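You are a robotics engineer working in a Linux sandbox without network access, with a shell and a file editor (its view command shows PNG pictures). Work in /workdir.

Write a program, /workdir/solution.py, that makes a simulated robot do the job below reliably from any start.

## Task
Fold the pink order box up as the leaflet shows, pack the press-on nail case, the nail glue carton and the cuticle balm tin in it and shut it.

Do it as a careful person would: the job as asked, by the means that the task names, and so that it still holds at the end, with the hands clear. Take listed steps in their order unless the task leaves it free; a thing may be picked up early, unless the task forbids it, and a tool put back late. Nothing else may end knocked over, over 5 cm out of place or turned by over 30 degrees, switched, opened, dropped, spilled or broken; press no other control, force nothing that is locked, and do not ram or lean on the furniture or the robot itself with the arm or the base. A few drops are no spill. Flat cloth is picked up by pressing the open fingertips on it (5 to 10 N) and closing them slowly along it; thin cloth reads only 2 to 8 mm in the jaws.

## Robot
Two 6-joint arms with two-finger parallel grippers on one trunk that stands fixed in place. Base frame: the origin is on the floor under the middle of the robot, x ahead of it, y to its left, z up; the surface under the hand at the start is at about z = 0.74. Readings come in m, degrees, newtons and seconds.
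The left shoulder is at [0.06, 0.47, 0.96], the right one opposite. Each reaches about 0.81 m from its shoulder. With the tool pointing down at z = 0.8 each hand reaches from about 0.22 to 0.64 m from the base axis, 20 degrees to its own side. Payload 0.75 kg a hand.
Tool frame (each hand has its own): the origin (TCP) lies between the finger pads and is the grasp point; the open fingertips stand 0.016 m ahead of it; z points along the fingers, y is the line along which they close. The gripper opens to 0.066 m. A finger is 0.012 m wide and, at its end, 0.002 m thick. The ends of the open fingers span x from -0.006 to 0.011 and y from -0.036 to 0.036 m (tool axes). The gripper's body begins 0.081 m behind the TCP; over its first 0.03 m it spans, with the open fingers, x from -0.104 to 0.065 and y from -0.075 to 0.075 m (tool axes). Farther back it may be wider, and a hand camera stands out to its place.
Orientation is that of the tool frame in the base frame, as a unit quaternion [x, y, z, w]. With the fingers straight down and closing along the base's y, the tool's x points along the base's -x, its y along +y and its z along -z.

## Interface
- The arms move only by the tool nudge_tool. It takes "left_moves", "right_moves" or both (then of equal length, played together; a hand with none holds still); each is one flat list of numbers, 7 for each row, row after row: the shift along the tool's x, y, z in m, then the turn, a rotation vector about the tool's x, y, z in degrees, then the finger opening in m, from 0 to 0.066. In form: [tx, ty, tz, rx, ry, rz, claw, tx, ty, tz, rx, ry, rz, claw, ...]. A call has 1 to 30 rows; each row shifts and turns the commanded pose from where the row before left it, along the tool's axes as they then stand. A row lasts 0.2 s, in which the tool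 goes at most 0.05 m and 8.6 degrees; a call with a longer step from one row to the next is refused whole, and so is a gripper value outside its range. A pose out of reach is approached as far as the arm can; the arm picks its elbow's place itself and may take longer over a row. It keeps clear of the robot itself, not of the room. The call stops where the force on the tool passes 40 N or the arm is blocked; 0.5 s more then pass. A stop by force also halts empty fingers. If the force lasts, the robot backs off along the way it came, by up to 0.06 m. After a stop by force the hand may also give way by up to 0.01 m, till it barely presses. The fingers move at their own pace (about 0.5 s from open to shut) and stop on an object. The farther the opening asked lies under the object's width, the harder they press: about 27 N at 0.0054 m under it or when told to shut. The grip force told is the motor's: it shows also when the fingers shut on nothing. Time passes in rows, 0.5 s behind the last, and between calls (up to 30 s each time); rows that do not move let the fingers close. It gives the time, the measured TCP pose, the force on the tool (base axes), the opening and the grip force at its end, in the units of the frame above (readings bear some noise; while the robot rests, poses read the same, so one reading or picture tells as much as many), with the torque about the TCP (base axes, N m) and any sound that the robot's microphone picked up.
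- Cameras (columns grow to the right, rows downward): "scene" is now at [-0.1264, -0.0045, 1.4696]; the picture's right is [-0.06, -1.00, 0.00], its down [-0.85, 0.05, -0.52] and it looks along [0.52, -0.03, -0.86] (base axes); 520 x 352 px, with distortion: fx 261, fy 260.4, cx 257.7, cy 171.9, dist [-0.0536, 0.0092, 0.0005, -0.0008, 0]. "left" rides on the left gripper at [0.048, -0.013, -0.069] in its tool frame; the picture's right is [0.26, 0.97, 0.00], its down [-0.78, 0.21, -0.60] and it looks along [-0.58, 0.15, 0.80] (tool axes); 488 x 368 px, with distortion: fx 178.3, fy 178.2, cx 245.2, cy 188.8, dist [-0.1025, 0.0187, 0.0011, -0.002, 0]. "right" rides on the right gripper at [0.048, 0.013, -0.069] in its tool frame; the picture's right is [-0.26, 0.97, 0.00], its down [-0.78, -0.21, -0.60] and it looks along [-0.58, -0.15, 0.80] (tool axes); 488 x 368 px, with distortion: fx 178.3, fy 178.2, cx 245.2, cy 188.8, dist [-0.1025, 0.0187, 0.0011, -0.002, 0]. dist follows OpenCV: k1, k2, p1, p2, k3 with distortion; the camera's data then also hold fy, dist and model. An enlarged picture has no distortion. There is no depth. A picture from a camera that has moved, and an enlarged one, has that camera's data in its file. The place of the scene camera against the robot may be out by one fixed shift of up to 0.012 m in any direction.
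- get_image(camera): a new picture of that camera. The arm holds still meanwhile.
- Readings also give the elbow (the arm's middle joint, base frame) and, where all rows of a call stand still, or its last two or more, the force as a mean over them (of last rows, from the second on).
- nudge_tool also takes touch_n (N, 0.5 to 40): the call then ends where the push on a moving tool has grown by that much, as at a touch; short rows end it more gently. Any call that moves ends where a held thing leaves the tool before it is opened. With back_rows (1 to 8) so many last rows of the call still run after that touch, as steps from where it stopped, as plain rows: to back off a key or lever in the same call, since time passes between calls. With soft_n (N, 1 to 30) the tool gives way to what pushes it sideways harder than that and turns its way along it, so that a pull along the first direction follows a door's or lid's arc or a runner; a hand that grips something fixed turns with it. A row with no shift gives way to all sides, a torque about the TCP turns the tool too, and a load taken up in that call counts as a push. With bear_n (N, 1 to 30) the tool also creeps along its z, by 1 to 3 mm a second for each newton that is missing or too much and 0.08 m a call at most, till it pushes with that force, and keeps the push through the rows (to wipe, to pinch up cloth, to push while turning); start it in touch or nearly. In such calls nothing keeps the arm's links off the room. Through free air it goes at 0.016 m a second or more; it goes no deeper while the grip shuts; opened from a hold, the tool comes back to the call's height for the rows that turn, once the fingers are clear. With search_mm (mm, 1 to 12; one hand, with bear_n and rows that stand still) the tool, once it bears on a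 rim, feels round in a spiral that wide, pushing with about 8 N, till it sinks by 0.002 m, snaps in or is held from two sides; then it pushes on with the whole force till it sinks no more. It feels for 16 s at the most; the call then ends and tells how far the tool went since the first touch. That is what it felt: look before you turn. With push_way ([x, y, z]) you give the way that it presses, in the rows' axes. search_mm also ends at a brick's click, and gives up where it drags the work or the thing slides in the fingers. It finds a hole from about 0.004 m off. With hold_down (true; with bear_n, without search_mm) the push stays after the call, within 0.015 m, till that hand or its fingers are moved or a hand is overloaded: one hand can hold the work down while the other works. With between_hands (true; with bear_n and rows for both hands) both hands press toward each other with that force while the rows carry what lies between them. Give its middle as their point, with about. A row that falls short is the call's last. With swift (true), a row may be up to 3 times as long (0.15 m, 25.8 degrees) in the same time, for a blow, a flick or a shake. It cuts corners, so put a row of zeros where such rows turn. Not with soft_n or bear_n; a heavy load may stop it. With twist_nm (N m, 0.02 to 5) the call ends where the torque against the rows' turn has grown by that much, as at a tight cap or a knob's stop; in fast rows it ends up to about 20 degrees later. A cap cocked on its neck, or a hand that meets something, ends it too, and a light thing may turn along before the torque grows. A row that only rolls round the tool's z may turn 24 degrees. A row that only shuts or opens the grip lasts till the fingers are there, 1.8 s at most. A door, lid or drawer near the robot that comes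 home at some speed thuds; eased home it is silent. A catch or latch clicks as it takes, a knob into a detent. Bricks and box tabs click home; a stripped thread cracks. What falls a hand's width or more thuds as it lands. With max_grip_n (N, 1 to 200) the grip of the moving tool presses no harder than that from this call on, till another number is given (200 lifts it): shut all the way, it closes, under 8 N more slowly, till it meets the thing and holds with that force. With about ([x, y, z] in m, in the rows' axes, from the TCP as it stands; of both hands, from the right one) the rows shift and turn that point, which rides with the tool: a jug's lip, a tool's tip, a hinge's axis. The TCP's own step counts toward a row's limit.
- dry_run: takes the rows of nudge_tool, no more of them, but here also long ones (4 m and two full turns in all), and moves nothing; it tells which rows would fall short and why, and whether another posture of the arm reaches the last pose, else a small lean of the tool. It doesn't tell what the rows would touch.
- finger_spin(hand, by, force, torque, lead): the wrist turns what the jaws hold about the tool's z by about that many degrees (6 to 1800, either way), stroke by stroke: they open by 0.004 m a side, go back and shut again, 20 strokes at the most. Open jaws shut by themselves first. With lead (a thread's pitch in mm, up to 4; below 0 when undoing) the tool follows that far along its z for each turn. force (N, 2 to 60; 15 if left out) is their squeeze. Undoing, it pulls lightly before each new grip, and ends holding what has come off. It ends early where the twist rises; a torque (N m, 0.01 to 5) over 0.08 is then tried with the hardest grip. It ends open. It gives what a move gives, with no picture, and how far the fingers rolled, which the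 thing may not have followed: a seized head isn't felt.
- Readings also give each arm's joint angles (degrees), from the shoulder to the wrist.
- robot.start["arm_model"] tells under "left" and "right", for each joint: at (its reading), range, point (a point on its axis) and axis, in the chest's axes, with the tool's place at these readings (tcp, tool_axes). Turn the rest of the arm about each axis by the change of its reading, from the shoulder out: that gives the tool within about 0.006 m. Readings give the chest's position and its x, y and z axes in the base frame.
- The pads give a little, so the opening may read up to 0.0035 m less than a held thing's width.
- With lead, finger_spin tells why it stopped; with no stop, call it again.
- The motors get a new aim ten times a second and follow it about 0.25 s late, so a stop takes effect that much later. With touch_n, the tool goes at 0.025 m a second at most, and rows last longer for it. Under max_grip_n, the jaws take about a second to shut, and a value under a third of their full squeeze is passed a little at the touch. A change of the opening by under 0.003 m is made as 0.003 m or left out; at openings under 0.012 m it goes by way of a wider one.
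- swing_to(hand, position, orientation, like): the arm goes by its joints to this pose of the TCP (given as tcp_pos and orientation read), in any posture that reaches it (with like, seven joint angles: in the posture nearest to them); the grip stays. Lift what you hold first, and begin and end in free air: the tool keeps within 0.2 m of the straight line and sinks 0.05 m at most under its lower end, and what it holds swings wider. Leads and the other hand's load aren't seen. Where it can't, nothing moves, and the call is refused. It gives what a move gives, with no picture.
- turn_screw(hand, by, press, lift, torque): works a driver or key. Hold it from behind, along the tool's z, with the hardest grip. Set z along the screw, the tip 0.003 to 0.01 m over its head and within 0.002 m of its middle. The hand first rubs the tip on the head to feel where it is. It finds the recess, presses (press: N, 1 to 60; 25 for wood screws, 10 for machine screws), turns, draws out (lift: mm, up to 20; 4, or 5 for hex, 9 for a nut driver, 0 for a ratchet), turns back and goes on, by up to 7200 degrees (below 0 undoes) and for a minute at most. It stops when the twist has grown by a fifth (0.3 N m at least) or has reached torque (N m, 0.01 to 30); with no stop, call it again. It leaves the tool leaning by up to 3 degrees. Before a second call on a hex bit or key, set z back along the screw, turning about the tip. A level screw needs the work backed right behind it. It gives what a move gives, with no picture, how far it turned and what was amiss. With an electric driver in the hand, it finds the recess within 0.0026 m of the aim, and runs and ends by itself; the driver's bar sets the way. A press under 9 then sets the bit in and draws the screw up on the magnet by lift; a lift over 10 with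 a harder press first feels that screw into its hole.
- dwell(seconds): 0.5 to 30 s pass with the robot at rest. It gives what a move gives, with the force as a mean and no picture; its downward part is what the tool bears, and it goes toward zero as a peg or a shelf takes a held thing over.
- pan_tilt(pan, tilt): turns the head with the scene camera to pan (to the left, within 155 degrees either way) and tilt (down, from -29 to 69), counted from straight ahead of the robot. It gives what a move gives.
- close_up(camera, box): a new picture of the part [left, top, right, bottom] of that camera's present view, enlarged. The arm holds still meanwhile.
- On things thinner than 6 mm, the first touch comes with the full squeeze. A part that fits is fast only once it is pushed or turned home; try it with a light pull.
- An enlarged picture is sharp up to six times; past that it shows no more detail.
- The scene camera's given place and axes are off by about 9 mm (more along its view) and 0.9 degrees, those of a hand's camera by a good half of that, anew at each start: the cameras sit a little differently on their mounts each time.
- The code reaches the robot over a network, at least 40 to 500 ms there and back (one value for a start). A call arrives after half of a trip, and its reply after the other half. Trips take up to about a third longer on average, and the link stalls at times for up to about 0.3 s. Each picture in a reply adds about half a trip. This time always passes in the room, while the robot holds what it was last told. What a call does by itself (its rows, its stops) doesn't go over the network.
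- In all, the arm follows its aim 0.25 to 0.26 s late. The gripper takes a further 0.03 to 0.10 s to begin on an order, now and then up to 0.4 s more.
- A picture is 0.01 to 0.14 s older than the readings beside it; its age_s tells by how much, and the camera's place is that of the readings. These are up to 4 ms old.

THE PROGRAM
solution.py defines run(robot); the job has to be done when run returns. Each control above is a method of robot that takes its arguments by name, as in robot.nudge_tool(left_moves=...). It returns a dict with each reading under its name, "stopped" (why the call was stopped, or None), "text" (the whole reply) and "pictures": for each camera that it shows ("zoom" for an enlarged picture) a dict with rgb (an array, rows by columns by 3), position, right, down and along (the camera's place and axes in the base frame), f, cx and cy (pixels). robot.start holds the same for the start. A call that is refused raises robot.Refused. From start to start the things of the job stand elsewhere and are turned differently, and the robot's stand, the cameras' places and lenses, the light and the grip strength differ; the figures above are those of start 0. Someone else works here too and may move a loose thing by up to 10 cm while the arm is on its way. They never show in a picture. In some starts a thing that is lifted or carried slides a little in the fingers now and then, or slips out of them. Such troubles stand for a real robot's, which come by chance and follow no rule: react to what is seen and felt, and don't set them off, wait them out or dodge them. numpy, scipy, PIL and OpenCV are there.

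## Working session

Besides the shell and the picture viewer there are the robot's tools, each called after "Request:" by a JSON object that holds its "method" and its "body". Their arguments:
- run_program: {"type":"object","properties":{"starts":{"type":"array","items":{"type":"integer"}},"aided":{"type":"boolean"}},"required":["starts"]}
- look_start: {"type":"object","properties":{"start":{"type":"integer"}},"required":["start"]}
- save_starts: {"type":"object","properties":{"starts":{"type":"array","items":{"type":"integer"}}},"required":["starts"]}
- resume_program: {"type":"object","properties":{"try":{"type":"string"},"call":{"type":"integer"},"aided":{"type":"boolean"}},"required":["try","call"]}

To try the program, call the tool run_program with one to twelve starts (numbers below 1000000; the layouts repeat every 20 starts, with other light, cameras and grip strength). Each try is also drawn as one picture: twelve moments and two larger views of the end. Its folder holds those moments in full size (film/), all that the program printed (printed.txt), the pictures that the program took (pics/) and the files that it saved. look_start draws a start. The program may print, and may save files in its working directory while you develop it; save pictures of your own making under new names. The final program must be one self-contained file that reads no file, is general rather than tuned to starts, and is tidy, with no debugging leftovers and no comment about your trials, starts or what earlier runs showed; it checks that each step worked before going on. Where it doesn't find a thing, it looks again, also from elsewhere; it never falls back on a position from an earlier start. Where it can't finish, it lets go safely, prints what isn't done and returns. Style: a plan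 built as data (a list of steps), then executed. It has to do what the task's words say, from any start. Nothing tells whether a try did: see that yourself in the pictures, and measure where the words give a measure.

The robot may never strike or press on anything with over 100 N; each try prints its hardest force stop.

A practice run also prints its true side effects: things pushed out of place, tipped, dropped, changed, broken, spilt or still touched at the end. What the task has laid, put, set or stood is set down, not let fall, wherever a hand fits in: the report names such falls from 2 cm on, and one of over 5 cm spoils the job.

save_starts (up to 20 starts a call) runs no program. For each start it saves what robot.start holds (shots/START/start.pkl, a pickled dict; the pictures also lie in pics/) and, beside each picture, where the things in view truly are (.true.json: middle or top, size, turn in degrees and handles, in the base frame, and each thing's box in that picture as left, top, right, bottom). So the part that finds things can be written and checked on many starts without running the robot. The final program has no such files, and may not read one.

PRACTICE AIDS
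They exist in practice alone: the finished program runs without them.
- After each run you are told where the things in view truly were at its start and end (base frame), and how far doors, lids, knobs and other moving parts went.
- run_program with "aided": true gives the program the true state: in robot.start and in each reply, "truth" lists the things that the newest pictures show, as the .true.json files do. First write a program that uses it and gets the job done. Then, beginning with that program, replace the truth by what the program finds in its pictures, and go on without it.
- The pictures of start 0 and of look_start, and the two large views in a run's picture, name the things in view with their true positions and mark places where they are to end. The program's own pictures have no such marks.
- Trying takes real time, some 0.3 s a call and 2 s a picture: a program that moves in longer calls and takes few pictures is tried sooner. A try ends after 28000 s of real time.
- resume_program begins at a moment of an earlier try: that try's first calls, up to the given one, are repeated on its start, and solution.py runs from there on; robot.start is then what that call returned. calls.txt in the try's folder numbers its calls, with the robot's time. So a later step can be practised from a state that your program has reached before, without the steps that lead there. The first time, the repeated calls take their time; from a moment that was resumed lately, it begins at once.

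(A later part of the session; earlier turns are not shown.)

Request:
{"method": "run_program", "body": {"starts": [43,46,47,48]}}

```text
start 43: the program ran to its end; ended at 752 s after 397 calls; force stops 0; side effects: none; picture: runs/108_start43/film.png
truly, at the start (base frame, m): pink order box middle [0.327, -0.123, 0.741], turned -140.0 degrees; press-on nail case middle [0.534, -0.033, 0.756], turned -142.0 degrees; pink order box inside top [0.328, -0.124, 0.743], turned -140.0 degrees; nail glue carton middle [0.486, 0.031, 0.756], turned -142.0 degrees; cuticle balm tin middle [0.44, 0.09, 0.756], turned -142.0 degrees; pink order box back wall middle [0.385, -0.191, 0.741], turned to -0.0 degrees (shut 90.0, open 0.0); pink order box left back ear middle [0.465, -0.123, 0.741], turned to 0.0 degrees (shut 90.0, open 0.0); pink order box lid middle [0.44, -0.256, 0.741], turned to -0.0 degrees (shut 90.0, open 0.0); pink order box right back ear middle [0.305, -0.259, 0.741], turned to 0.0 degrees (shut 90.0, open 0.0); pink order box left front ear middle [0.347, 0.016, 0.741], turned to -0.0 degrees (shut 90.0, open 0.0); pink order box left side middle [0.407, -0.054, 0.741], turned to -0.0 degrees (shut 90.0, open 0.0); pink order box right side middle [0.247, -0.191, 0.741], turned to -0.0 degrees (shut 90.0, open 0.0); pink order box left lid wing middle [0.514, -0.197, 0.741], turned to 0.0 degrees (shut 90.0, open 0.0); pink order box right lid wing middle [0.37, -0.32, 0.741], turned to 0.0 degrees (shut 90.0, open 0.0); pink order box front wall middle [0.268, -0.054, 0.741], turned to -0.0 degrees (shut 90.0, open 0.0); pink order box inner wall middle [0.234, -0.013, 0.741], turned to 0.0 degrees (shut 90.0, open 0.0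)
truly, at the end (base frame, m): pink order box middle [0.342, -0.125, 0.742], turned -140.0 degrees; press-on nail case middle [0.534, -0.033, 0.756], turned -142.0 degrees; pink order box inside top [0.343, -0.126, 0.743], turned -140.0 degrees; nail glue carton middle [0.486, 0.031, 0.756], turned -142.0 degrees; cuticle balm tin middle [0.44, 0.09, 0.756], turned -142.0 degrees; pink order box right lid wing middle [0.385, -0.322, 0.742], turned to 0.2 degrees (shut 90.0, open 0.0); pink order box right back ear middle [0.32, -0.261, 0.742], turned to 0.0 degrees (shut 90.0, open 0.0); pink order box right side middle [0.262, -0.193, 0.742], turned to 1.2 degrees (shut 90.0, open 0.0); pink order box lid middle [0.456, -0.259, 0.741], turned to 0.0 degrees (shut 90.0, open 0.0); pink order box lid flap middle [0.508, -0.32, 0.742], turned to 0.0 degrees (shut 90.0, open 0.0); pink order box back wall middle [0.401, -0.194, 0.742], turned to -0.0 degrees (shut 90.0, open 0.0); order box leaflet middle [0.61, -0.424, 0.873], turned -137.0 degrees; pink order box right front ear middle [0.202, -0.122, 0.742], turned to -0.0 degrees (shut 90.0, open 0.0); pink order box left back ear middle [0.472, -0.133, 0.761], turned to 0.0 degrees (shut 90.0, open 0.0); pink order box left lid wing middle [0.53, -0.2, 0.742], turned to 0.0 degrees (shut 90.0, open 0.0); pink order box left side middle [0.414, -0.064, 0.761], turned to 57.4 degrees (shut 90.0, open 0.0)
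truly, parts that move: pink order box back wall turns from 90 (shut) to 0 (open) degrees: -0 at the start, -0 to 0.7 on the way, -0 at the end; pink order box left back ear turns from 90 (shut) to 0 (open) degrees: 0 at the start, 0 to 0 on the way, 0 at the end; pink order box lid turns from 90 (shut) to 0 (open) degrees: -0 at the start, -0 to -0 on the way, 0 at the end; pink order box right back ear turns from 90 (shut) to 0 (open) degrees: 0 at the start, 0 to 0 on the way, 0 at the end; pink order box left front ear turns from 90 (shut) to 0 (open) degrees: -0 at the start, -0 to -0 on the way, -0 at the end; pink order box left side turns from 90 (shut) to 0 (open) degrees: -0 at the start, -0 to 105.4 on the way, 57.4 at the end; pink order box right side turns from 90 (shut) to 0 (open) degrees: -0 at the start, -0 to 2.1 on the way, 1.2 at the end; pink order box left lid wing turns from 90 (shut) to 0 (open) degrees: 0 at the start, 0 to 0 on the way, 0 at the end
STOPPED debug stop step 0 call 397

start 46: the program ran to its end; ended at 2010 s after 922 calls; force stops 0; side effects: none; picture: runs/108_start46/film.png
truly, at the start (base frame, m): pink order box middle [0.316, -0.151, 0.741], turned -138.0 degrees; press-on nail case middle [0.505, 0.005, 0.756], turned -137.0 degrees; pink order box inside top [0.318, -0.152, 0.743], turned -138.0 degrees; nail glue carton middle [0.451, 0.064, 0.756], turned -137.0 degrees; cuticle balm tin middle [0.4, 0.119, 0.756], turned -137.0 degrees; pink order box back wall middle [0.377, -0.218, 0.741], turned to -0.0 degrees (shut 90.0, open 0.0); pink order box front wall middle [0.256, -0.084, 0.741], turned to -0.0 degrees (shut 90.0, open 0.0); pink order box right side middle [0.238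, -0.221, 0.741], turned to -0.0 degrees (shut 90.0, open 0.0); pink order box left side middle [0.395, -0.081, 0.741], turned to -0.0 degrees (shut 90.0, open 0.0); pink order box wall top middle [0.238, -0.064, 0.741], turned to -0.0 degrees (shut 90.0, open 0.0); pink order box right back ear middle [0.298, -0.288, 0.741], turned to 0.0 degrees (shut 90.0, open 0.0); pink order box right front ear middle [0.177, -0.152, 0.741], turned to -0.0 degrees (shut 90.0, open 0.0); pink order box left back ear middle [0.454, -0.148, 0.741], turned to 0.0 degrees (shut 90.0, open 0.0); pink order box left front ear middle [0.333, -0.012, 0.741], turned to -0.0 degrees (shut 90.0, open 0.0); pink order box inner wall middle [0.221, -0.044, 0.741], turned to 0.0 degrees (shut 90.0, open 0.0); pink order box lid middle [0.433, -0.282, 0.741], turned to -0.0 degrees (shut 90.0, open 0.0)
truly, at the end (base frame, m): pink order box middle [0.355, -0.119, 0.742], turned -161.0 degrees; press-on nail case middle [0.505, 0.005, 0.756], turned -137.0 degrees; pink order box inside top [0.356, -0.12, 0.743], turned -161.0 degrees; nail glue carton middle [0.451, 0.064, 0.756], turned -137.0 degrees; cuticle balm tin middle [0.4, 0.119, 0.756], turned -137.0 degrees; pink order box right lid wing middle [0.324, -0.318, 0.742], turned to 0.2 degrees (shut 90.0, open 0.0); pink order box lid flap middle [0.439, -0.36, 0.742], turned to 0.0 degrees (shut 90.0, open 0.0); pink order box lid middle [0.412, -0.284, 0.742], turned to -0.0 degrees (shut 90.0, open 0.0); pink order box right back ear middle [0.324, -0.196, 0.764], turned to 90.2 degrees (shut 90.0, open 0.0); pink order box back wall middle [0.385, -0.204, 0.742], turned to 0.0 degrees (shut 90.0, open 0.0); pink order box right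 side middle [0.279, -0.145, 0.765], turned to 91.8 degrees (shut 90.0, open 0.0); pink order box left back ear middle [0.427, -0.161, 0.764], turned to 90.5 degrees (shut 90.0, open 0.0); pink order box left lid wing middle [0.503, -0.256, 0.742], turned to 0.0 degrees (shut 90.0, open 0.0); order box leaflet middle [0.636, -0.415, 0.873], turned -133.0 degrees; pink order box right front ear middle [0.286, -0.076, 0.764], turned to 89.4 degrees (shut 90.0, open 0.0); pink order box inner wall middle [0.327, -0.039, 0.807], turned to 1.5 degrees (shut 90.0, open 0.0)
truly, parts that move: pink order box back wall turns from 90 (shut) to 0 (open) degrees: -0 at the start, -2.4 to 0.8 on the way, 0 at the end; pink order box front wall turns from 90 (shut) to 0 (open) degrees: -0 at the start, -0.9 to 91.4 on the way, 52.1 at the end; pink order box right side turns from 90 (shut) to 0 (open) degrees: -0 at the start, -0 to 155.5 on the way, 91.8 at the end; pink order box left side turns from 90 (shut) to 0 (open) degrees: -0 at the start, -0 to 157.9 on the way, 91.9 at the end; pink order box wall top turns from 90 (shut) to 0 (open) degrees: -0 at the start, -0.2 to 98.8 on the way, 57.8 at the end; pink order box right back ear turns from 90 (shut) to 0 (open) degrees: 0 at the start, -61.8 to 157.6 on the way, 90.2 at the end; pink order box right front ear turns from 90 (shut) to 0 (open) degrees: -0 at the start, -61.8 to 157.3 on the way, 89.4 at the end; pink order box left back ear turns from 90 (shut) to 0 (open) degrees: 0 at the start, -69.6 to 157.9 on the way, 90.5 at the end
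STOPPED too many attempts failed step 2 call 922

start 47: the program ran to its end; ended at 2389 s after 1056 calls; force stops 0; side effects: order board was pushed out of place; picture: runs/108_start47/film.png
truly, at the start (base frame, m): pink order box middle [0.302, -0.144, 0.741], turned -128.0 degrees; press-on nail case middle [0.526, -0.034, 0.756], turned -129.0 degrees; pink order box inside top [0.304, -0.145, 0.743], turned -128.0 degrees; nail glue carton middle [0.464, 0.017, 0.756], turned -129.0 degrees; cuticle balm tin middle [0.406, 0.064, 0.756], turned -129.0 degrees; pink order box left front ear middle [0.295, -0.004, 0.741], turned to -0.0 degrees (shut 90.0, open 0.0); order board middle [0.464, 0.017, 0.744], turned -129.0 degrees; pink order box left side middle [0.367, -0.061, 0.741], turned to -0.0 degrees (shut 90.0, open 0.0); pink order box right back ear middle [0.308, -0.282, 0.741], turned to 0.0 degrees (shut 90.0, open 0.0); pink order box right lid wing middle [0.384, -0.328, 0.741], turned to 0.0 degrees (shut 90.0, open 0.0); pink order box back wall middle [0.373, -0.199, 0.741], turned to -0.0 degrees (shut 90.0, open 0.0); pink order box lid middle [0.44, -0.252, 0.741], turned to -0.0 degrees (shut 90.0, open 0.0); pink order box front wall middle [0.231, -0.088, 0.741], turned to -0.0 degrees (shut 90.0, open 0.0); pink order box wall top middle [0.21, -0.071, 0.741], turned to -0.0 degrees (shut 90.0, open 0.0); pink order box right side middle [0.237, -0.226, 0.741], turned to -0.0 degrees (shut 90.0, open 0.0); pink order box left back ear middle [0.438, -0.117, 0.741], turned to 0.0 degrees (shut 90.0, open 0.0)
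truly, at the end (base frame, m): pink order box middle [0.39, -0.139, 0.741], turned 155.0 degrees; press-on nail case middle [0.416, -0.154, 0.751], turned 65.0 degrees; pink order box inside top [0.389, -0.14, 0.743], turned 155.0 degrees; nail glue carton middle [0.353, -0.144, 0.751], turned -26.0 degrees; pink order box back wall middle [0.361, -0.2, 0.765], turned to 87.4 degrees (shut 90.0, open 0.0); pink order box left back ear middle [0.412, -0.22, 0.765], turned to 89.4 degrees (shut 90.0, open 0.0); pink order box right back ear middle [0.313, -0.173, 0.765], turned to 89.4 degrees (shut 90.0, open 0.0); pink order box lid middle [0.387, -0.145, 0.786], turned to 94.5 degrees (shut 90.0, open 0.0); order box leaflet middle [0.6, -0.425, 0.873], turned -132.0 degrees; pink order box left lid wing middle [0.458, -0.176, 0.769], turned to 89.2 degrees (shut 90.0, open 0.0); pink order box left side middle [0.463, -0.174, 0.765], turned to 90.4 degrees (shut 90.0, open 0.0); pink order box right lid wing middle [0.318, -0.11, 0.769], turned to 88.4 degrees (shut 90.0, open 0.0); pink order box right side middle [0.316, -0.104, 0.765], turned to 89.6 degrees (shut 90.0, open 0.0); pink order box wall top middle [0.417, -0.081, 0.788], turned to 90.8 degrees (shut 90.0, open 0.0); pink order box lid flap middle [0.414, -0.089, 0.765], turned to 85.1 degrees (shut 90.0, open 0.0); pink order box inner wall middle [0.415, -0.085, 0.765], turned to 88.3 degrees (shut 90.0, open 0.0)
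truly, parts that move: pink order box left front ear turns from 90 (shut) to 0 (open) degrees: -0 at the start, -59.8 to 157.2 on the way, 89.6 at the end; pink order box left side turns from 90 (shut) to 0 (open) degrees: -0 at the start, -0 to 154.9 on the way, 90.4 at the end; pink order box right back ear turns from 90 (shut) to 0 (open) degrees: 0 at the start, -30.9 to 157.2 on the way, 89.4 at the end; pink order box right lid wing turns from 90 (shut) to 0 (open) degrees: 0 at the start, 0 to 151 on the way, 88.4 at the end; pink order box back wall turns from 90 (shut) to 0 (open) degrees: -0 at the start, -1.9 to 87.4 on the way, 87.4 at the end; pink order box lid turns from 90 (shut) to 0 (open) degrees: -0 at the start, -0.1 to 94.6 on the way, 94.5 at the end; pink order box front wall turns from 90 (shut) to 0 (open) degrees: -0 at the start, -0.2 to 91.3 on the way, 89.4 at the end; pink order box wall top turns from 90 (shut) to 0 (open) degrees: -0 at the start, -0 to 98.6 on the way, 90.8 at the end
END 1056 pics 132 t 2388.3

start 48: the program ran to its end; ended at 2348 s after 1096 calls; force stops 1, the hardest at 40 N; side effects: none; picture: runs/108_start48/film.png
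truly, at the start (base frame, m): pink order box middle [0.333, -0.131, 0.741], turned -126.0 degrees; press-on nail case middle [0.542, -0.033, 0.756], turned -145.0 degrees; pink order box inside top [0.334, -0.132, 0.743], turned -126.0 degrees; nail glue carton middle [0.496, 0.032, 0.756], turned -145.0 degrees; cuticle balm tin middle [0.452, 0.093, 0.756], turned -145.0 degrees; pink order box left front ear middle [0.321, 0.009, 0.741], turned to -0.0 degrees (shut 90.0, open 0.0); pink order box left side middle [0.395, -0.046, 0.741], turned to -0.0 degrees (shut 90.0, open 0.0); order board middle [0.496, 0.032, 0.744], turned -145.0 degrees; pink order box right back ear middle [0.343, -0.268, 0.741], turned to 0.0 degrees (shut 90.0, open 0.0); pink order box back wall middle [0.405, -0.184, 0.741], turned to -0.0 degrees (shut 90.0, open 0.0); pink order box wall top middle [0.239, -0.061, 0.741], turned to -0.0 degrees (shut 90.0, open 0.0); pink order box inner wall middle [0.217, -0.045, 0.741], turned to 0.0 degrees (shut 90.0, open 0.0); pink order box front wall middle [0.26, -0.077, 0.741], turned to -0.0 degrees (shut 90.0, open 0.0); pink order box right side middle [0.27, -0.215, 0.741], turned to -0.0 degrees (shut 90.0, open 0.0); pink order box right lid wing middle [0.42, -0.312, 0.741], turned to 0.0 degrees (shut 90.0, open 0.0); pink order box lid middle [0.474, -0.235, 0.741], turned to -0.0 degrees (shut 90.0, open 0.0)
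truly, at the end (base frame, m): pink order box middle [0.324, -0.131, 0.741], turned -171.0 degrees; press-on nail case middle [0.357, -0.135, 0.751], turned -81.0 degrees; pink order box inside top [0.324, -0.133, 0.743], turned -171.0 degrees; nail glue carton middle [0.301, -0.155, 0.76], turned 9.0 degrees; pink order box right back ear middle [0.28, -0.202, 0.764], turned to 89.5 degrees (shut 90.0, open 0.0); pink order box back wall middle [0.335, -0.198, 0.765], turned to 87.4 degrees (shut 90.0, open 0.0); pink order box left back ear middle [0.388, -0.185, 0.765], turned to 89.4 degrees (shut 90.0, open 0.0); pink order box lid middle [0.325, -0.138, 0.786], turned to 94.4 degrees (shut 90.0, open 0.0); pink order box right lid wing middle [0.248, -0.148, 0.769], turned to 88.6 degrees (shut 90.0, open 0.0); pink order box right side middle [0.244, -0.144, 0.765], turned to 91.2 degrees (shut 90.0, open 0.0); order box leaflet middle [0.602, -0.457, 0.873], turned -147.0 degrees; pink order box left lid wing middle [0.401, -0.124, 0.769], turned to 88.2 degrees (shut 90.0, open 0.0); pink order box left side middle [0.404, -0.118, 0.765], turned to 90.4 degrees (shut 90.0, open 0.0); pink order box wall top middle [0.314, -0.068, 0.789], turned to 87.9 degrees (shut 90.0, open 0.0); pink order box lid flap middle [0.315, -0.077, 0.765], turned to 85.2 degrees (shut 90.0, open 0.0); pink order box right front ear middle [0.263, -0.077, 0.764], turned to 89.6 degrees (shut 90.0, open 0.0)
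truly, parts that move: pink order box left front ear turns from 90 (shut) to 0 (open) degrees: -0 at the start, -69.5 to 158 on the way, 89.6 at the end; pink order box left side turns from 90 (shut) to 0 (open) degrees: -0 at the start, -0 to 157.9 on the way, 90.4 at the end; pink order box right back ear turns from 90 (shut) to 0 (open) degrees: 0 at the start, -65.3 to 157.7 on the way, 89.5 at the end; pink order box back wall turns from 90 (shut) to 0 (open) degrees: -0 at the start, -0.4 to 87.4 on the way, 87.4 at the end; pink order box wall top turns from 90 (shut) to 0 (open) degrees: -0 at the start, -0.2 to 99.7 on the way, 87.9 at the end; pink order box inner wall turns from 90 (shut) to 0 (open) degrees: 0 at the start, 0 to 108.9 on the way, 91.2 at the end; pink order box front wall turns from 90 (shut) to 0 (open) degrees: -0 at the start, -2.6 to 91.4 on the way, 89.4 at the end; pink order box right side turns from 90 (shut) to 0 (open) degrees: -0 at the start, -0 to 156.6 on the way, 91.2 at the end
END 1096 pics 134 t 2348.0
```

```bash
cd /workdir; cat lg.py; python3 lg.py 108
```

```text
import sys,glob,re
# lg.py RUN [from to]: condensed log, only troubles unless a range is given
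for d in sorted(glob.glob(f'/workdir/runs/{sys.argv[1]}*')):
    L=open((glob.glob(d+'/**/log.txt',recursive=True) or [d+'/printed.txt'])[0]).read().split('\n'); print('==',d.split('/')[-1], sum(' move ' in l and l[0]=='@' for l in L if l),'moves'); last=''; n=0
    for l in L:
        m=re.match(r'@(\d+)',l)
        if m: n=int(m.group(1))
        if len(sys.argv)>2:
            if int(sys.argv[2])<=n<=int(sys.argv[3]): print(re.sub(' +',' ',l)[:210])
            continue
        if m: last=l
        elif re.search('Trouble|STOP|END|SEE|limit|reach|block|Error|Trace',l) or re.search(r'mv [2-9]\d',l):
            if last: print(re.sub(' +',' ',last)[:110]); last=''
            print('   ',re.sub(' +',' ',l).replace('; the commanded pose is now the measured one','').replace('(the readings are from after the stop)','')[:190])
== 108_start43 0 moves
@104 t217 left side's edge: L(24,)1 m20 hold [55. 0. 3.] lean 14 cpu 1
    Trouble with the left side's edge: the left finger stuck.
@356 t674 left side's edge: R(-24,)0 m16 hold [55. 0. 3.] lean 39 cpu 1
    STOPPED debug stop step 0 call 397
== 108_start46 5 moves
@102 t226 left side's edge: L(24,)1 m20 hold [55. 0. 3.] lean 14 cpu 1
    Trouble with the left side's edge: the left finger stuck.
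@384 t917 left front ear: R(0,)1 m4 hold [ 50. -145. 3.] lean 14 cpu 6
     # 408 ["left hand out of reach, approached as far as the arm can: row 4 (row 4: the arm would meet the robot's body; short by 0.006 m and 1.0 degrees)"]
    Trouble with the left front ear: a move was stopped: out of reach.
@414 t944 left front ear: R(0,)1 m4 hold [ 50. -145. 3.] lean 14 cpu 4
     # 424 ["left hand out of reach, approached as far as the arm can: row 5 (row 5: the arm would meet the robot's body; short by 0.005 m and 1.0 degrees)"]
    Trouble with the left front ear: a move was stopped: out of reach.
@876 t1913 front wall: L(8,)0 m16 hold [ 0. 34. 3.] lean 32 cpu 1
    STOPPED too many attempts failed step 2 call 922
== 108_start47 7 moves
@189 t415 right side's edge: R(24,)0 m17 hold [-10. 0. 3.] lean 32 cpu 0
    Trouble with the right side's edge: the right finger stuck.
@922 t2099 nail glue carton: R(-30, 0, 0)1 m9 cpu 0
    Trouble with the nail glue carton: it has been moved.
@1004 t2291 lid: R(16, -25)0 m12 hold [ 32. -59. 52.] lean 45 cpu 8
    END 1056 pics 132 t 2388.3
== 108_start48 6 moves
@107 t220 left side's edge: L(16,)0 m22 hold [55. 0. 3.] lean 14 cpu 1
    Trouble with the left side's edge: the left finger stuck.
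@978 t2154 cuticle balm tin: L(22, 60, 180)1 m22 cpu 5
    Trouble with the cuticle balm tin: the left hand closed to 59.7 mm.
     # 1008 ['stopped in row 1 (left hand): the force on the tool passed its limit at 40 N ']
    Trouble with letting go: a move was stopped: stopped in row 1 (left hand): the force on the tool passed its limit at 40 N .
@1051 t2238 lid: R(-16, 25)1 m10 hold [-31. -59. 52.] lean 45 cpu 0
    END 1096 pics 134 t 2348.0
```

```bash
cd /workdir; python3 lg.py 108_start43 0 400; python3 lg.py 108_start46 0 1000
```

```text
== 108_start43 0 moves
 cal [ 327. -120.4 -139.5] worst 0.20 147 [103, 163, 115, 147, 170, 151, 127, 144, 144, 136, 150, 126]
@56 t137 left side's edge: L(24,)1 m20 hold [55. 0. 3.] lean 14 cpu 1
@104 t217 left side's edge: L(24,)1 m20 hold [55. 0. 3.] lean 14 cpu 1
Trouble with the left side's edge: the left finger stuck.
 see 155 [0.83] mv 9 ls -3
@155 t295 left side's edge: R(-8,)0 m16 hold [55. 0. 3.] lean 39 cpu 1
 see 194 [0.84] mv 2 ls -3
@194 t370 left side's edge: R(-16,)1 m17 hold [55. 0. 3.] lean 39 cpu 1
 see 234 [0.83] mv 1 ls -3
@234 t446 left side's edge: R(-8,)1 m14 hold [55. 0. 3.] lean 39 cpu 1
 see 273 [0.84] mv 1 ls -3
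@273 t519 left side's edge: R(-8,)0 m17 hold [55. 0. 3.] lean 39 cpu 1
 see 316 [0.84] mv 1 ls -3
@316 t599 left side's edge: R(-24,)1 m17 hold [35. 0. 3.] lean 39 cpu 1
 see 356 [0.82] mv 1 ls -3
@356 t674 left side's edge: R(-24,)0 m16 hold [55. 0. 3.] lean 39 cpu 1
 see 397 [0.83] mv 1 ls -3
STOPPED debug stop step 0 call 397

== 108_start46 5 moves
 cal [ 312.7 -147.7 -137.3] worst 0.19 141 [119, 55, 158, 146, 168, 168, 132, 138, 145, 136, 150, 133]
@55 t141 left side's edge: L(24,)1 m20 hold [55. 0. 3.] lean 24 cpu 1
@102 t226 left side's edge: L(24,)1 m20 hold [55. 0. 3.] lean 14 cpu 1
Trouble with the left side's edge: the left finger stuck.
 see 159 [0.94] mv 5 ls 48
@159 t315 left side: L(16, -35)1 m19 hold [30. 24. 3.] lean 24 cpu 2
 see 198 [0.88] mv 5 ls 95 lfe -40 lbe -39
@198 t414 right side's edge: R(24,)0 m14 hold [-10. 0. 3.] lean 32 cpu 0
@241 t493 move R [ 325. -137. -137.] > [ 349. -129. -131.] > [ 373. -121. -125.] cpu 5
@241 t531 right side: R(8, 35)1 m18 hold [-30. -24. 3.] lean 32 cpu 6
 see 298 [0.85] mv 2 rs 92 rfe -36 rbe -34
@298 t636 left back ear: R(0,)0 m7 hold [ -50. -145. 3.] lean 14 cpu 2
 see 326 [0.85] mv 3 ls 91 lbe 91
@326 t720 right back ear: R(0,)0 m22 hold [ -50. -145. 3.] lean 14 cpu 1
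 see 355 [0.86] mv 2 rs 89 rbe 90
@355 t797 right front ear: R(0,)1 m15 hold [ -50. -145. 3.] lean 24 cpu 1
 see 384 [0.85] mv 2 rs 88 rfe 91
@384 t875 move R [ 372. -120. -125.] > [ 364. -128. -131.] > [ 356. -136. -137.] cpu 4
@384 t917 left front ear: R(0,)1 m4 hold [ 50. -145. 3.] lean 14 cpu 6
 # 408 ["left hand out of reach, approached as far as the arm can: row 4 (row 4: the arm would meet the robot's body; short by 0.006 m and 1.0 degrees)"]
Trouble with the left front ear: a move was stopped: out of reach.
 see 414 [0.87] mv 2 ls 92 lfe -40
@414 t944 left front ear: R(0,)1 m4 hold [ 50. -145. 3.] lean 14 cpu 4
 # 424 ["left hand out of reach, approached as far as the arm can: row 5 (row 5: the arm would meet the robot's body; short by 0.005 m and 1.0 degrees)"]
Trouble with the left front ear: a move was stopped: out of reach.
 see 430 [0.88] mv 1 ls 92 lfe -40
@430 t980 move R [ 356. -133. -137.] > [ 332. -125. -139.] > [ 308. -117. -141.] cpu 4
@430 t1024 left front ear: L(0,)1 m10 hold [ 0. 150. 3.] lean 0 cpu 6
 see 477 [0.91] mv 2 ls 90 lfe 92
@477 t1094 move R [ 307. -114. -141.] > [ 307. -114. -151.] > [ 307. -114. -161.] cpu 4
@477 t1138 front edge: L(0,)1 m17 hold [10. 30. 3.] lean 14 cpu 5
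@544 t1216 move R [ 311. -111. -161.] > [ 319. -127. -163.] > [ 327. -143. -165.] cpu 2
@544 t1250 front wall: L(24,)1 m17 hold [ 0. 34. 3.] lean 32 cpu 4
 see 611 [0.82] mv 6 front 54 top 20
@611 t1352 front wall: L(0,)0 m14 hold [ 0. 34. 3.] lean 32 cpu 1
 see 659 [0.81] mv 6 front 54 top 20
@659 t1451 front wall: L(8,)1 m16 hold [ 0. 20. 3.] lean 39 cpu 1
 see 699 [0.82] mv 5 front 54 top 19
@699 t1540 front wall: L(16,)1 m18 hold [ 0. 34. 3.] lean 32 cpu 1
 see 742 [0.82] mv 5 front 54 top 19
@742 t1633 front wall: L(0,)1 m14 hold [ 0. 34. 3.] lean 39 cpu 1
 see 782 [0.82] mv 4 front 53 top 19
@782 t1721 front wall: L(8,)0 m16 hold [ 0. 34. 3.] lean 32 cpu 1
 see 828 [0.82] mv 4 front 54 top 19
@828 t1818 front wall: L(-8,)1 m14 hold [ 0. 34. 3.] lean 39 cpu 1
 see 876 [0.83] mv 5 front 53 top 19
@876 t1913 front wall: L(8,)0 m16 hold [ 0. 34. 3.] lean 32 cpu 1
 see 922 [0.83] mv 5 front 54 top 18
STOPPED too many attempts failed step 2 call 922
```

```bash
cd /workdir && python3 lg.py 108_start47 0 1100;  python3 lg.py 108_start48 0 300; python3 lg.py 108_start48 850 1100
```

```text
== 108_start47 7 moves
 cal [ 297.9 -139.9 -127.7] worst 0.21 134 [114, 88, 130, 143, 130, 152, 135, 153, 133, 113, 116, 89]
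@57 t140 left side's edge: L(16,)0 m22 hold [55. 0. 3.] lean 24 cpu 1
@105 t231 left side: L(16, 0)0 m18 hold [30. 24. 3.] lean 32 cpu 3
 see 115 [0.96] mv 6 
 see 149 [0.88] mv 7 ls 93 lfe -34 lbe -32
@149 t343 right side's edge: R(24,)0 m14 hold [-10. 0. 3.] lean 32 cpu 0
 see 189 [0.87] mv 2 rs 3
@189 t415 right side's edge: R(24,)0 m17 hold [-10. 0. 3.] lean 32 cpu 0
Trouble with the right side's edge: the right finger stuck.
 see 246 [0.87] mv 1 rs 21
@246 t503 move R [ 309. -132. -128.] > [ 333. -148. -218.] > [ 357. -164. -308.] cpu 4
@246 t545 right side: L(24, 35)1 m19 hold [-30. -24. 3.] lean 24 cpu 5
 see 307 [0.89] mv 3 rs 88 rfe -15 rbe -16
@307 t646 left back ear: R(0,)1 m12 hold [ 50. 150. 3.] lean 24 cpu 2
 see 332 [0.9] mv 2 ls 89 lbe 91
@332 t721 left front ear: R(0,)0 m22 hold [ 50. 150. 3.] lean 14 cpu 2
 see 356 [0.84] mv 0 ls 88 lfe 90
@356 t792 right front ear: R(0,)0 m16 hold [ 0. 150. 3.] lean 14 cpu 1
 see 388 [0.86] mv 2 rs 88 rfe 90
@388 t876 move R [ 360. -163. -307.] > [ 376. -171. -317.] > [ 392. -179. -327.] cpu 4
@388 t922 right back ear: R(0,)1 m10 hold [ 0. 150. 3.] lean 39 cpu 6
 see 439 [0.9] mv 1 rs 89 rbe 92
@439 t1000 front edge: R(0,)0 m10 hold [ 0. 30. 3.] lean 39 cpu 1
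@492 t1088 move R [ 393. -182. -328.] > [ 377. -174. -326.] > [ 361. -166. -324.] cpu 2
@492 t1125 front wall: R(0,)1 m15 hold [ 0. 34. 3.] lean 39 cpu 4
 see 562 [0.9] mv 2 front 51 top 55
@562 t1230 inner wall: R(0,)0 m6 hold [ 0. 34. 3.] lean 39 cpu 5
 # 580 ['stopped in row 12 (right hand): the held thing left the tool; the commanded pose is now the measured one']
 see 608 [0.96] mv 3 front 89 top 92 inner 87
@608 t1325 inner wall: R(-16,)0 m14 hold [ 0. 34. 3.] lean 39 cpu 1
 # 638 ['heard: click, click']
@649 t1409 move R [ 364. -173. -324.] > [ 388. -189. -326.] > [ 412. -205. -328.] cpu 4
@649 t1440 lid's edge: L(0, 35)1 m22 hold [-15. 10. 3.] lean 0 cpu 5
 see 707 [0.93] mv 3 back 2 lid 7 flap -3
@707 t1518 move R [ 412. -204. -328.] > [ 476. -188. -292.] > [ 460. -140. -204.] cpu 5
@707 t1557 open lid: R(0, 0)0 m22 hold [ 31. -58. 51.] lean 32 cpu 6
 see 749 [0.94] mv 1 back 27 lid 24 flap 1
@749 t1638 move R [ 461. -144. -204.] > [ 421. -128. -202.] > [ 381. -112. -200.] cpu 6
@749 t1684 back wall: R(16, 35)0 m20 hold [40. 5. 3.] lean 24 cpu 7
 see 804 [0.82] mv 2 back 40 lid 19 flap -1
@804 t1784 left wing: R(27,)0 m10 hold [ 40. -25. 3.] lean 14 cpu 2
 see 830 [0.83] mv 2 back 41 lid 19 lw 89
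@830 t1877 right wing: R(27,)1 m10 hold [ 40. -25. 3.] lean 14 cpu 1
 see 858 [0.82] mv 1 back 36 lid 24 rw 91
@858 t1973 flap: R(0, -35)0 m19 hold [40. 5. 3.] lean 24 cpu 3
 see 886 [0.84] mv 2 back 34 lid 21 flap 53
@887 t2038 press-on nail case: R(-22, 0, 0)0 m16 cpu 0
@922 t2099 nail glue carton: R(-30, 0, 0)1 m9 cpu 0
Trouble with the nail glue carton: it has been moved.
@936 t2129 nail glue carton: R(-30, 0, 0)1 m8 cpu 0
 ngc [431. 85. 18.] in box [ 30.7 -204.6] fl 8.0 sc 0.44
@970 t2187 cuticle balm tin: L(30, 0, 180)1 m10 cpu 0
@1004 t2250 move R [ 385. -115. -201.] > [ 385. -123. -203.] > [ 385. -131. -205.] cpu 6
@1004 t2291 lid: R(16, -25)0 m12 hold [ 32. -59. 52.] lean 45 cpu 8
 see 1056 [0.76] mv 0 back 88 lid 95 flap 89
END 1056 pics 132 t 2388.3

== 108_start48 6 moves
 cal [ 325.6 -129.1 -126.4] worst 0.19 150 [139, 117, 136, 170, 157, 173, 127, 162, 144, 118, 123, 128]
@58 t140 left side's edge: L(16,)1 m20 hold [55. 0. 3.] lean 14 cpu 1
 see 107 [0.49, 0.81] mv 5 
@107 t220 left side's edge: L(16,)0 m22 hold [55. 0. 3.] lean 14 cpu 1
Trouble with the left side's edge: the left finger stuck.
 see 160 [0.94] mv 10 ls 49
@160 t307 left side: L(16, 0)0 m13 hold [30. 24. 3.] lean 32 cpu 3
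 see 200 [0.79] mv 6 ls 95 lfe -41 lbe -38
@200 t408 move R [ 337. -117. -126.] > [ 329. -117. -128.] > [ 321. -117. -130.] cpu 1
@200 t441 right side's edge: R(24,)0 m17 hold [-10. 0. 3.] lean 32 cpu 2
@262 t515 move R [ 322. -118. -130.] > [ 346. -126. -132.] > [ 370. -134. -134.] cpu 4
@262 t551 right side: R(8, 35)1 m18 hold [ 0. -24. 3.] lean 32 cpu 6
 see 320 [0.8] mv 2 rs 93 rfe -38 rbe -35
== 108_start48 6 moves
@876 t1939 flap: R(8, 0)0 m12 hold [0. 5. 3.] lean 32 cpu 3
 see 902 [0.93] mv 1 back 40 lid 14 flap 57
@903 t2001 press-on nail case: R(-30, 0, 180)0 m15 cpu 0
@942 t2061 nail glue carton: R(-30, 0, 0)1 m14 cpu 0
@978 t2121 move R [ 301. -161. -167.] > [ 309. -145. -169.] > [ 317. -129. -171.] cpu 4
@978 t2154 cuticle balm tin: L(22, 60, 180)1 m22 cpu 5
Trouble with the cuticle balm tin: the left hand closed to 59.7 mm.
 # 1008 ['stopped in row 1 (left hand): the force on the tool passed its limit at 40 N (the readings are from after the stop); the commanded pose is now the measured one']
Trouble with letting go: a move was stopped: stopped in row 1 (left hand): the force on the tool passed its limit at 40 N (the readings are from after the stop); the commanded pose is now the measured one.
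 # 1009 ['heard: thud']
@1019 t2188 cuticle balm tin: L(22, 0, 180)1 m22 cpu 0
@1051 t2238 lid: R(-16, 25)1 m10 hold [-31. -59. 52.] lean 45 cpu 0
 see 1096 [0.74] mv 3 back 87 lid 92 flap 85
END 1096 pics 134 t 2348.0
```

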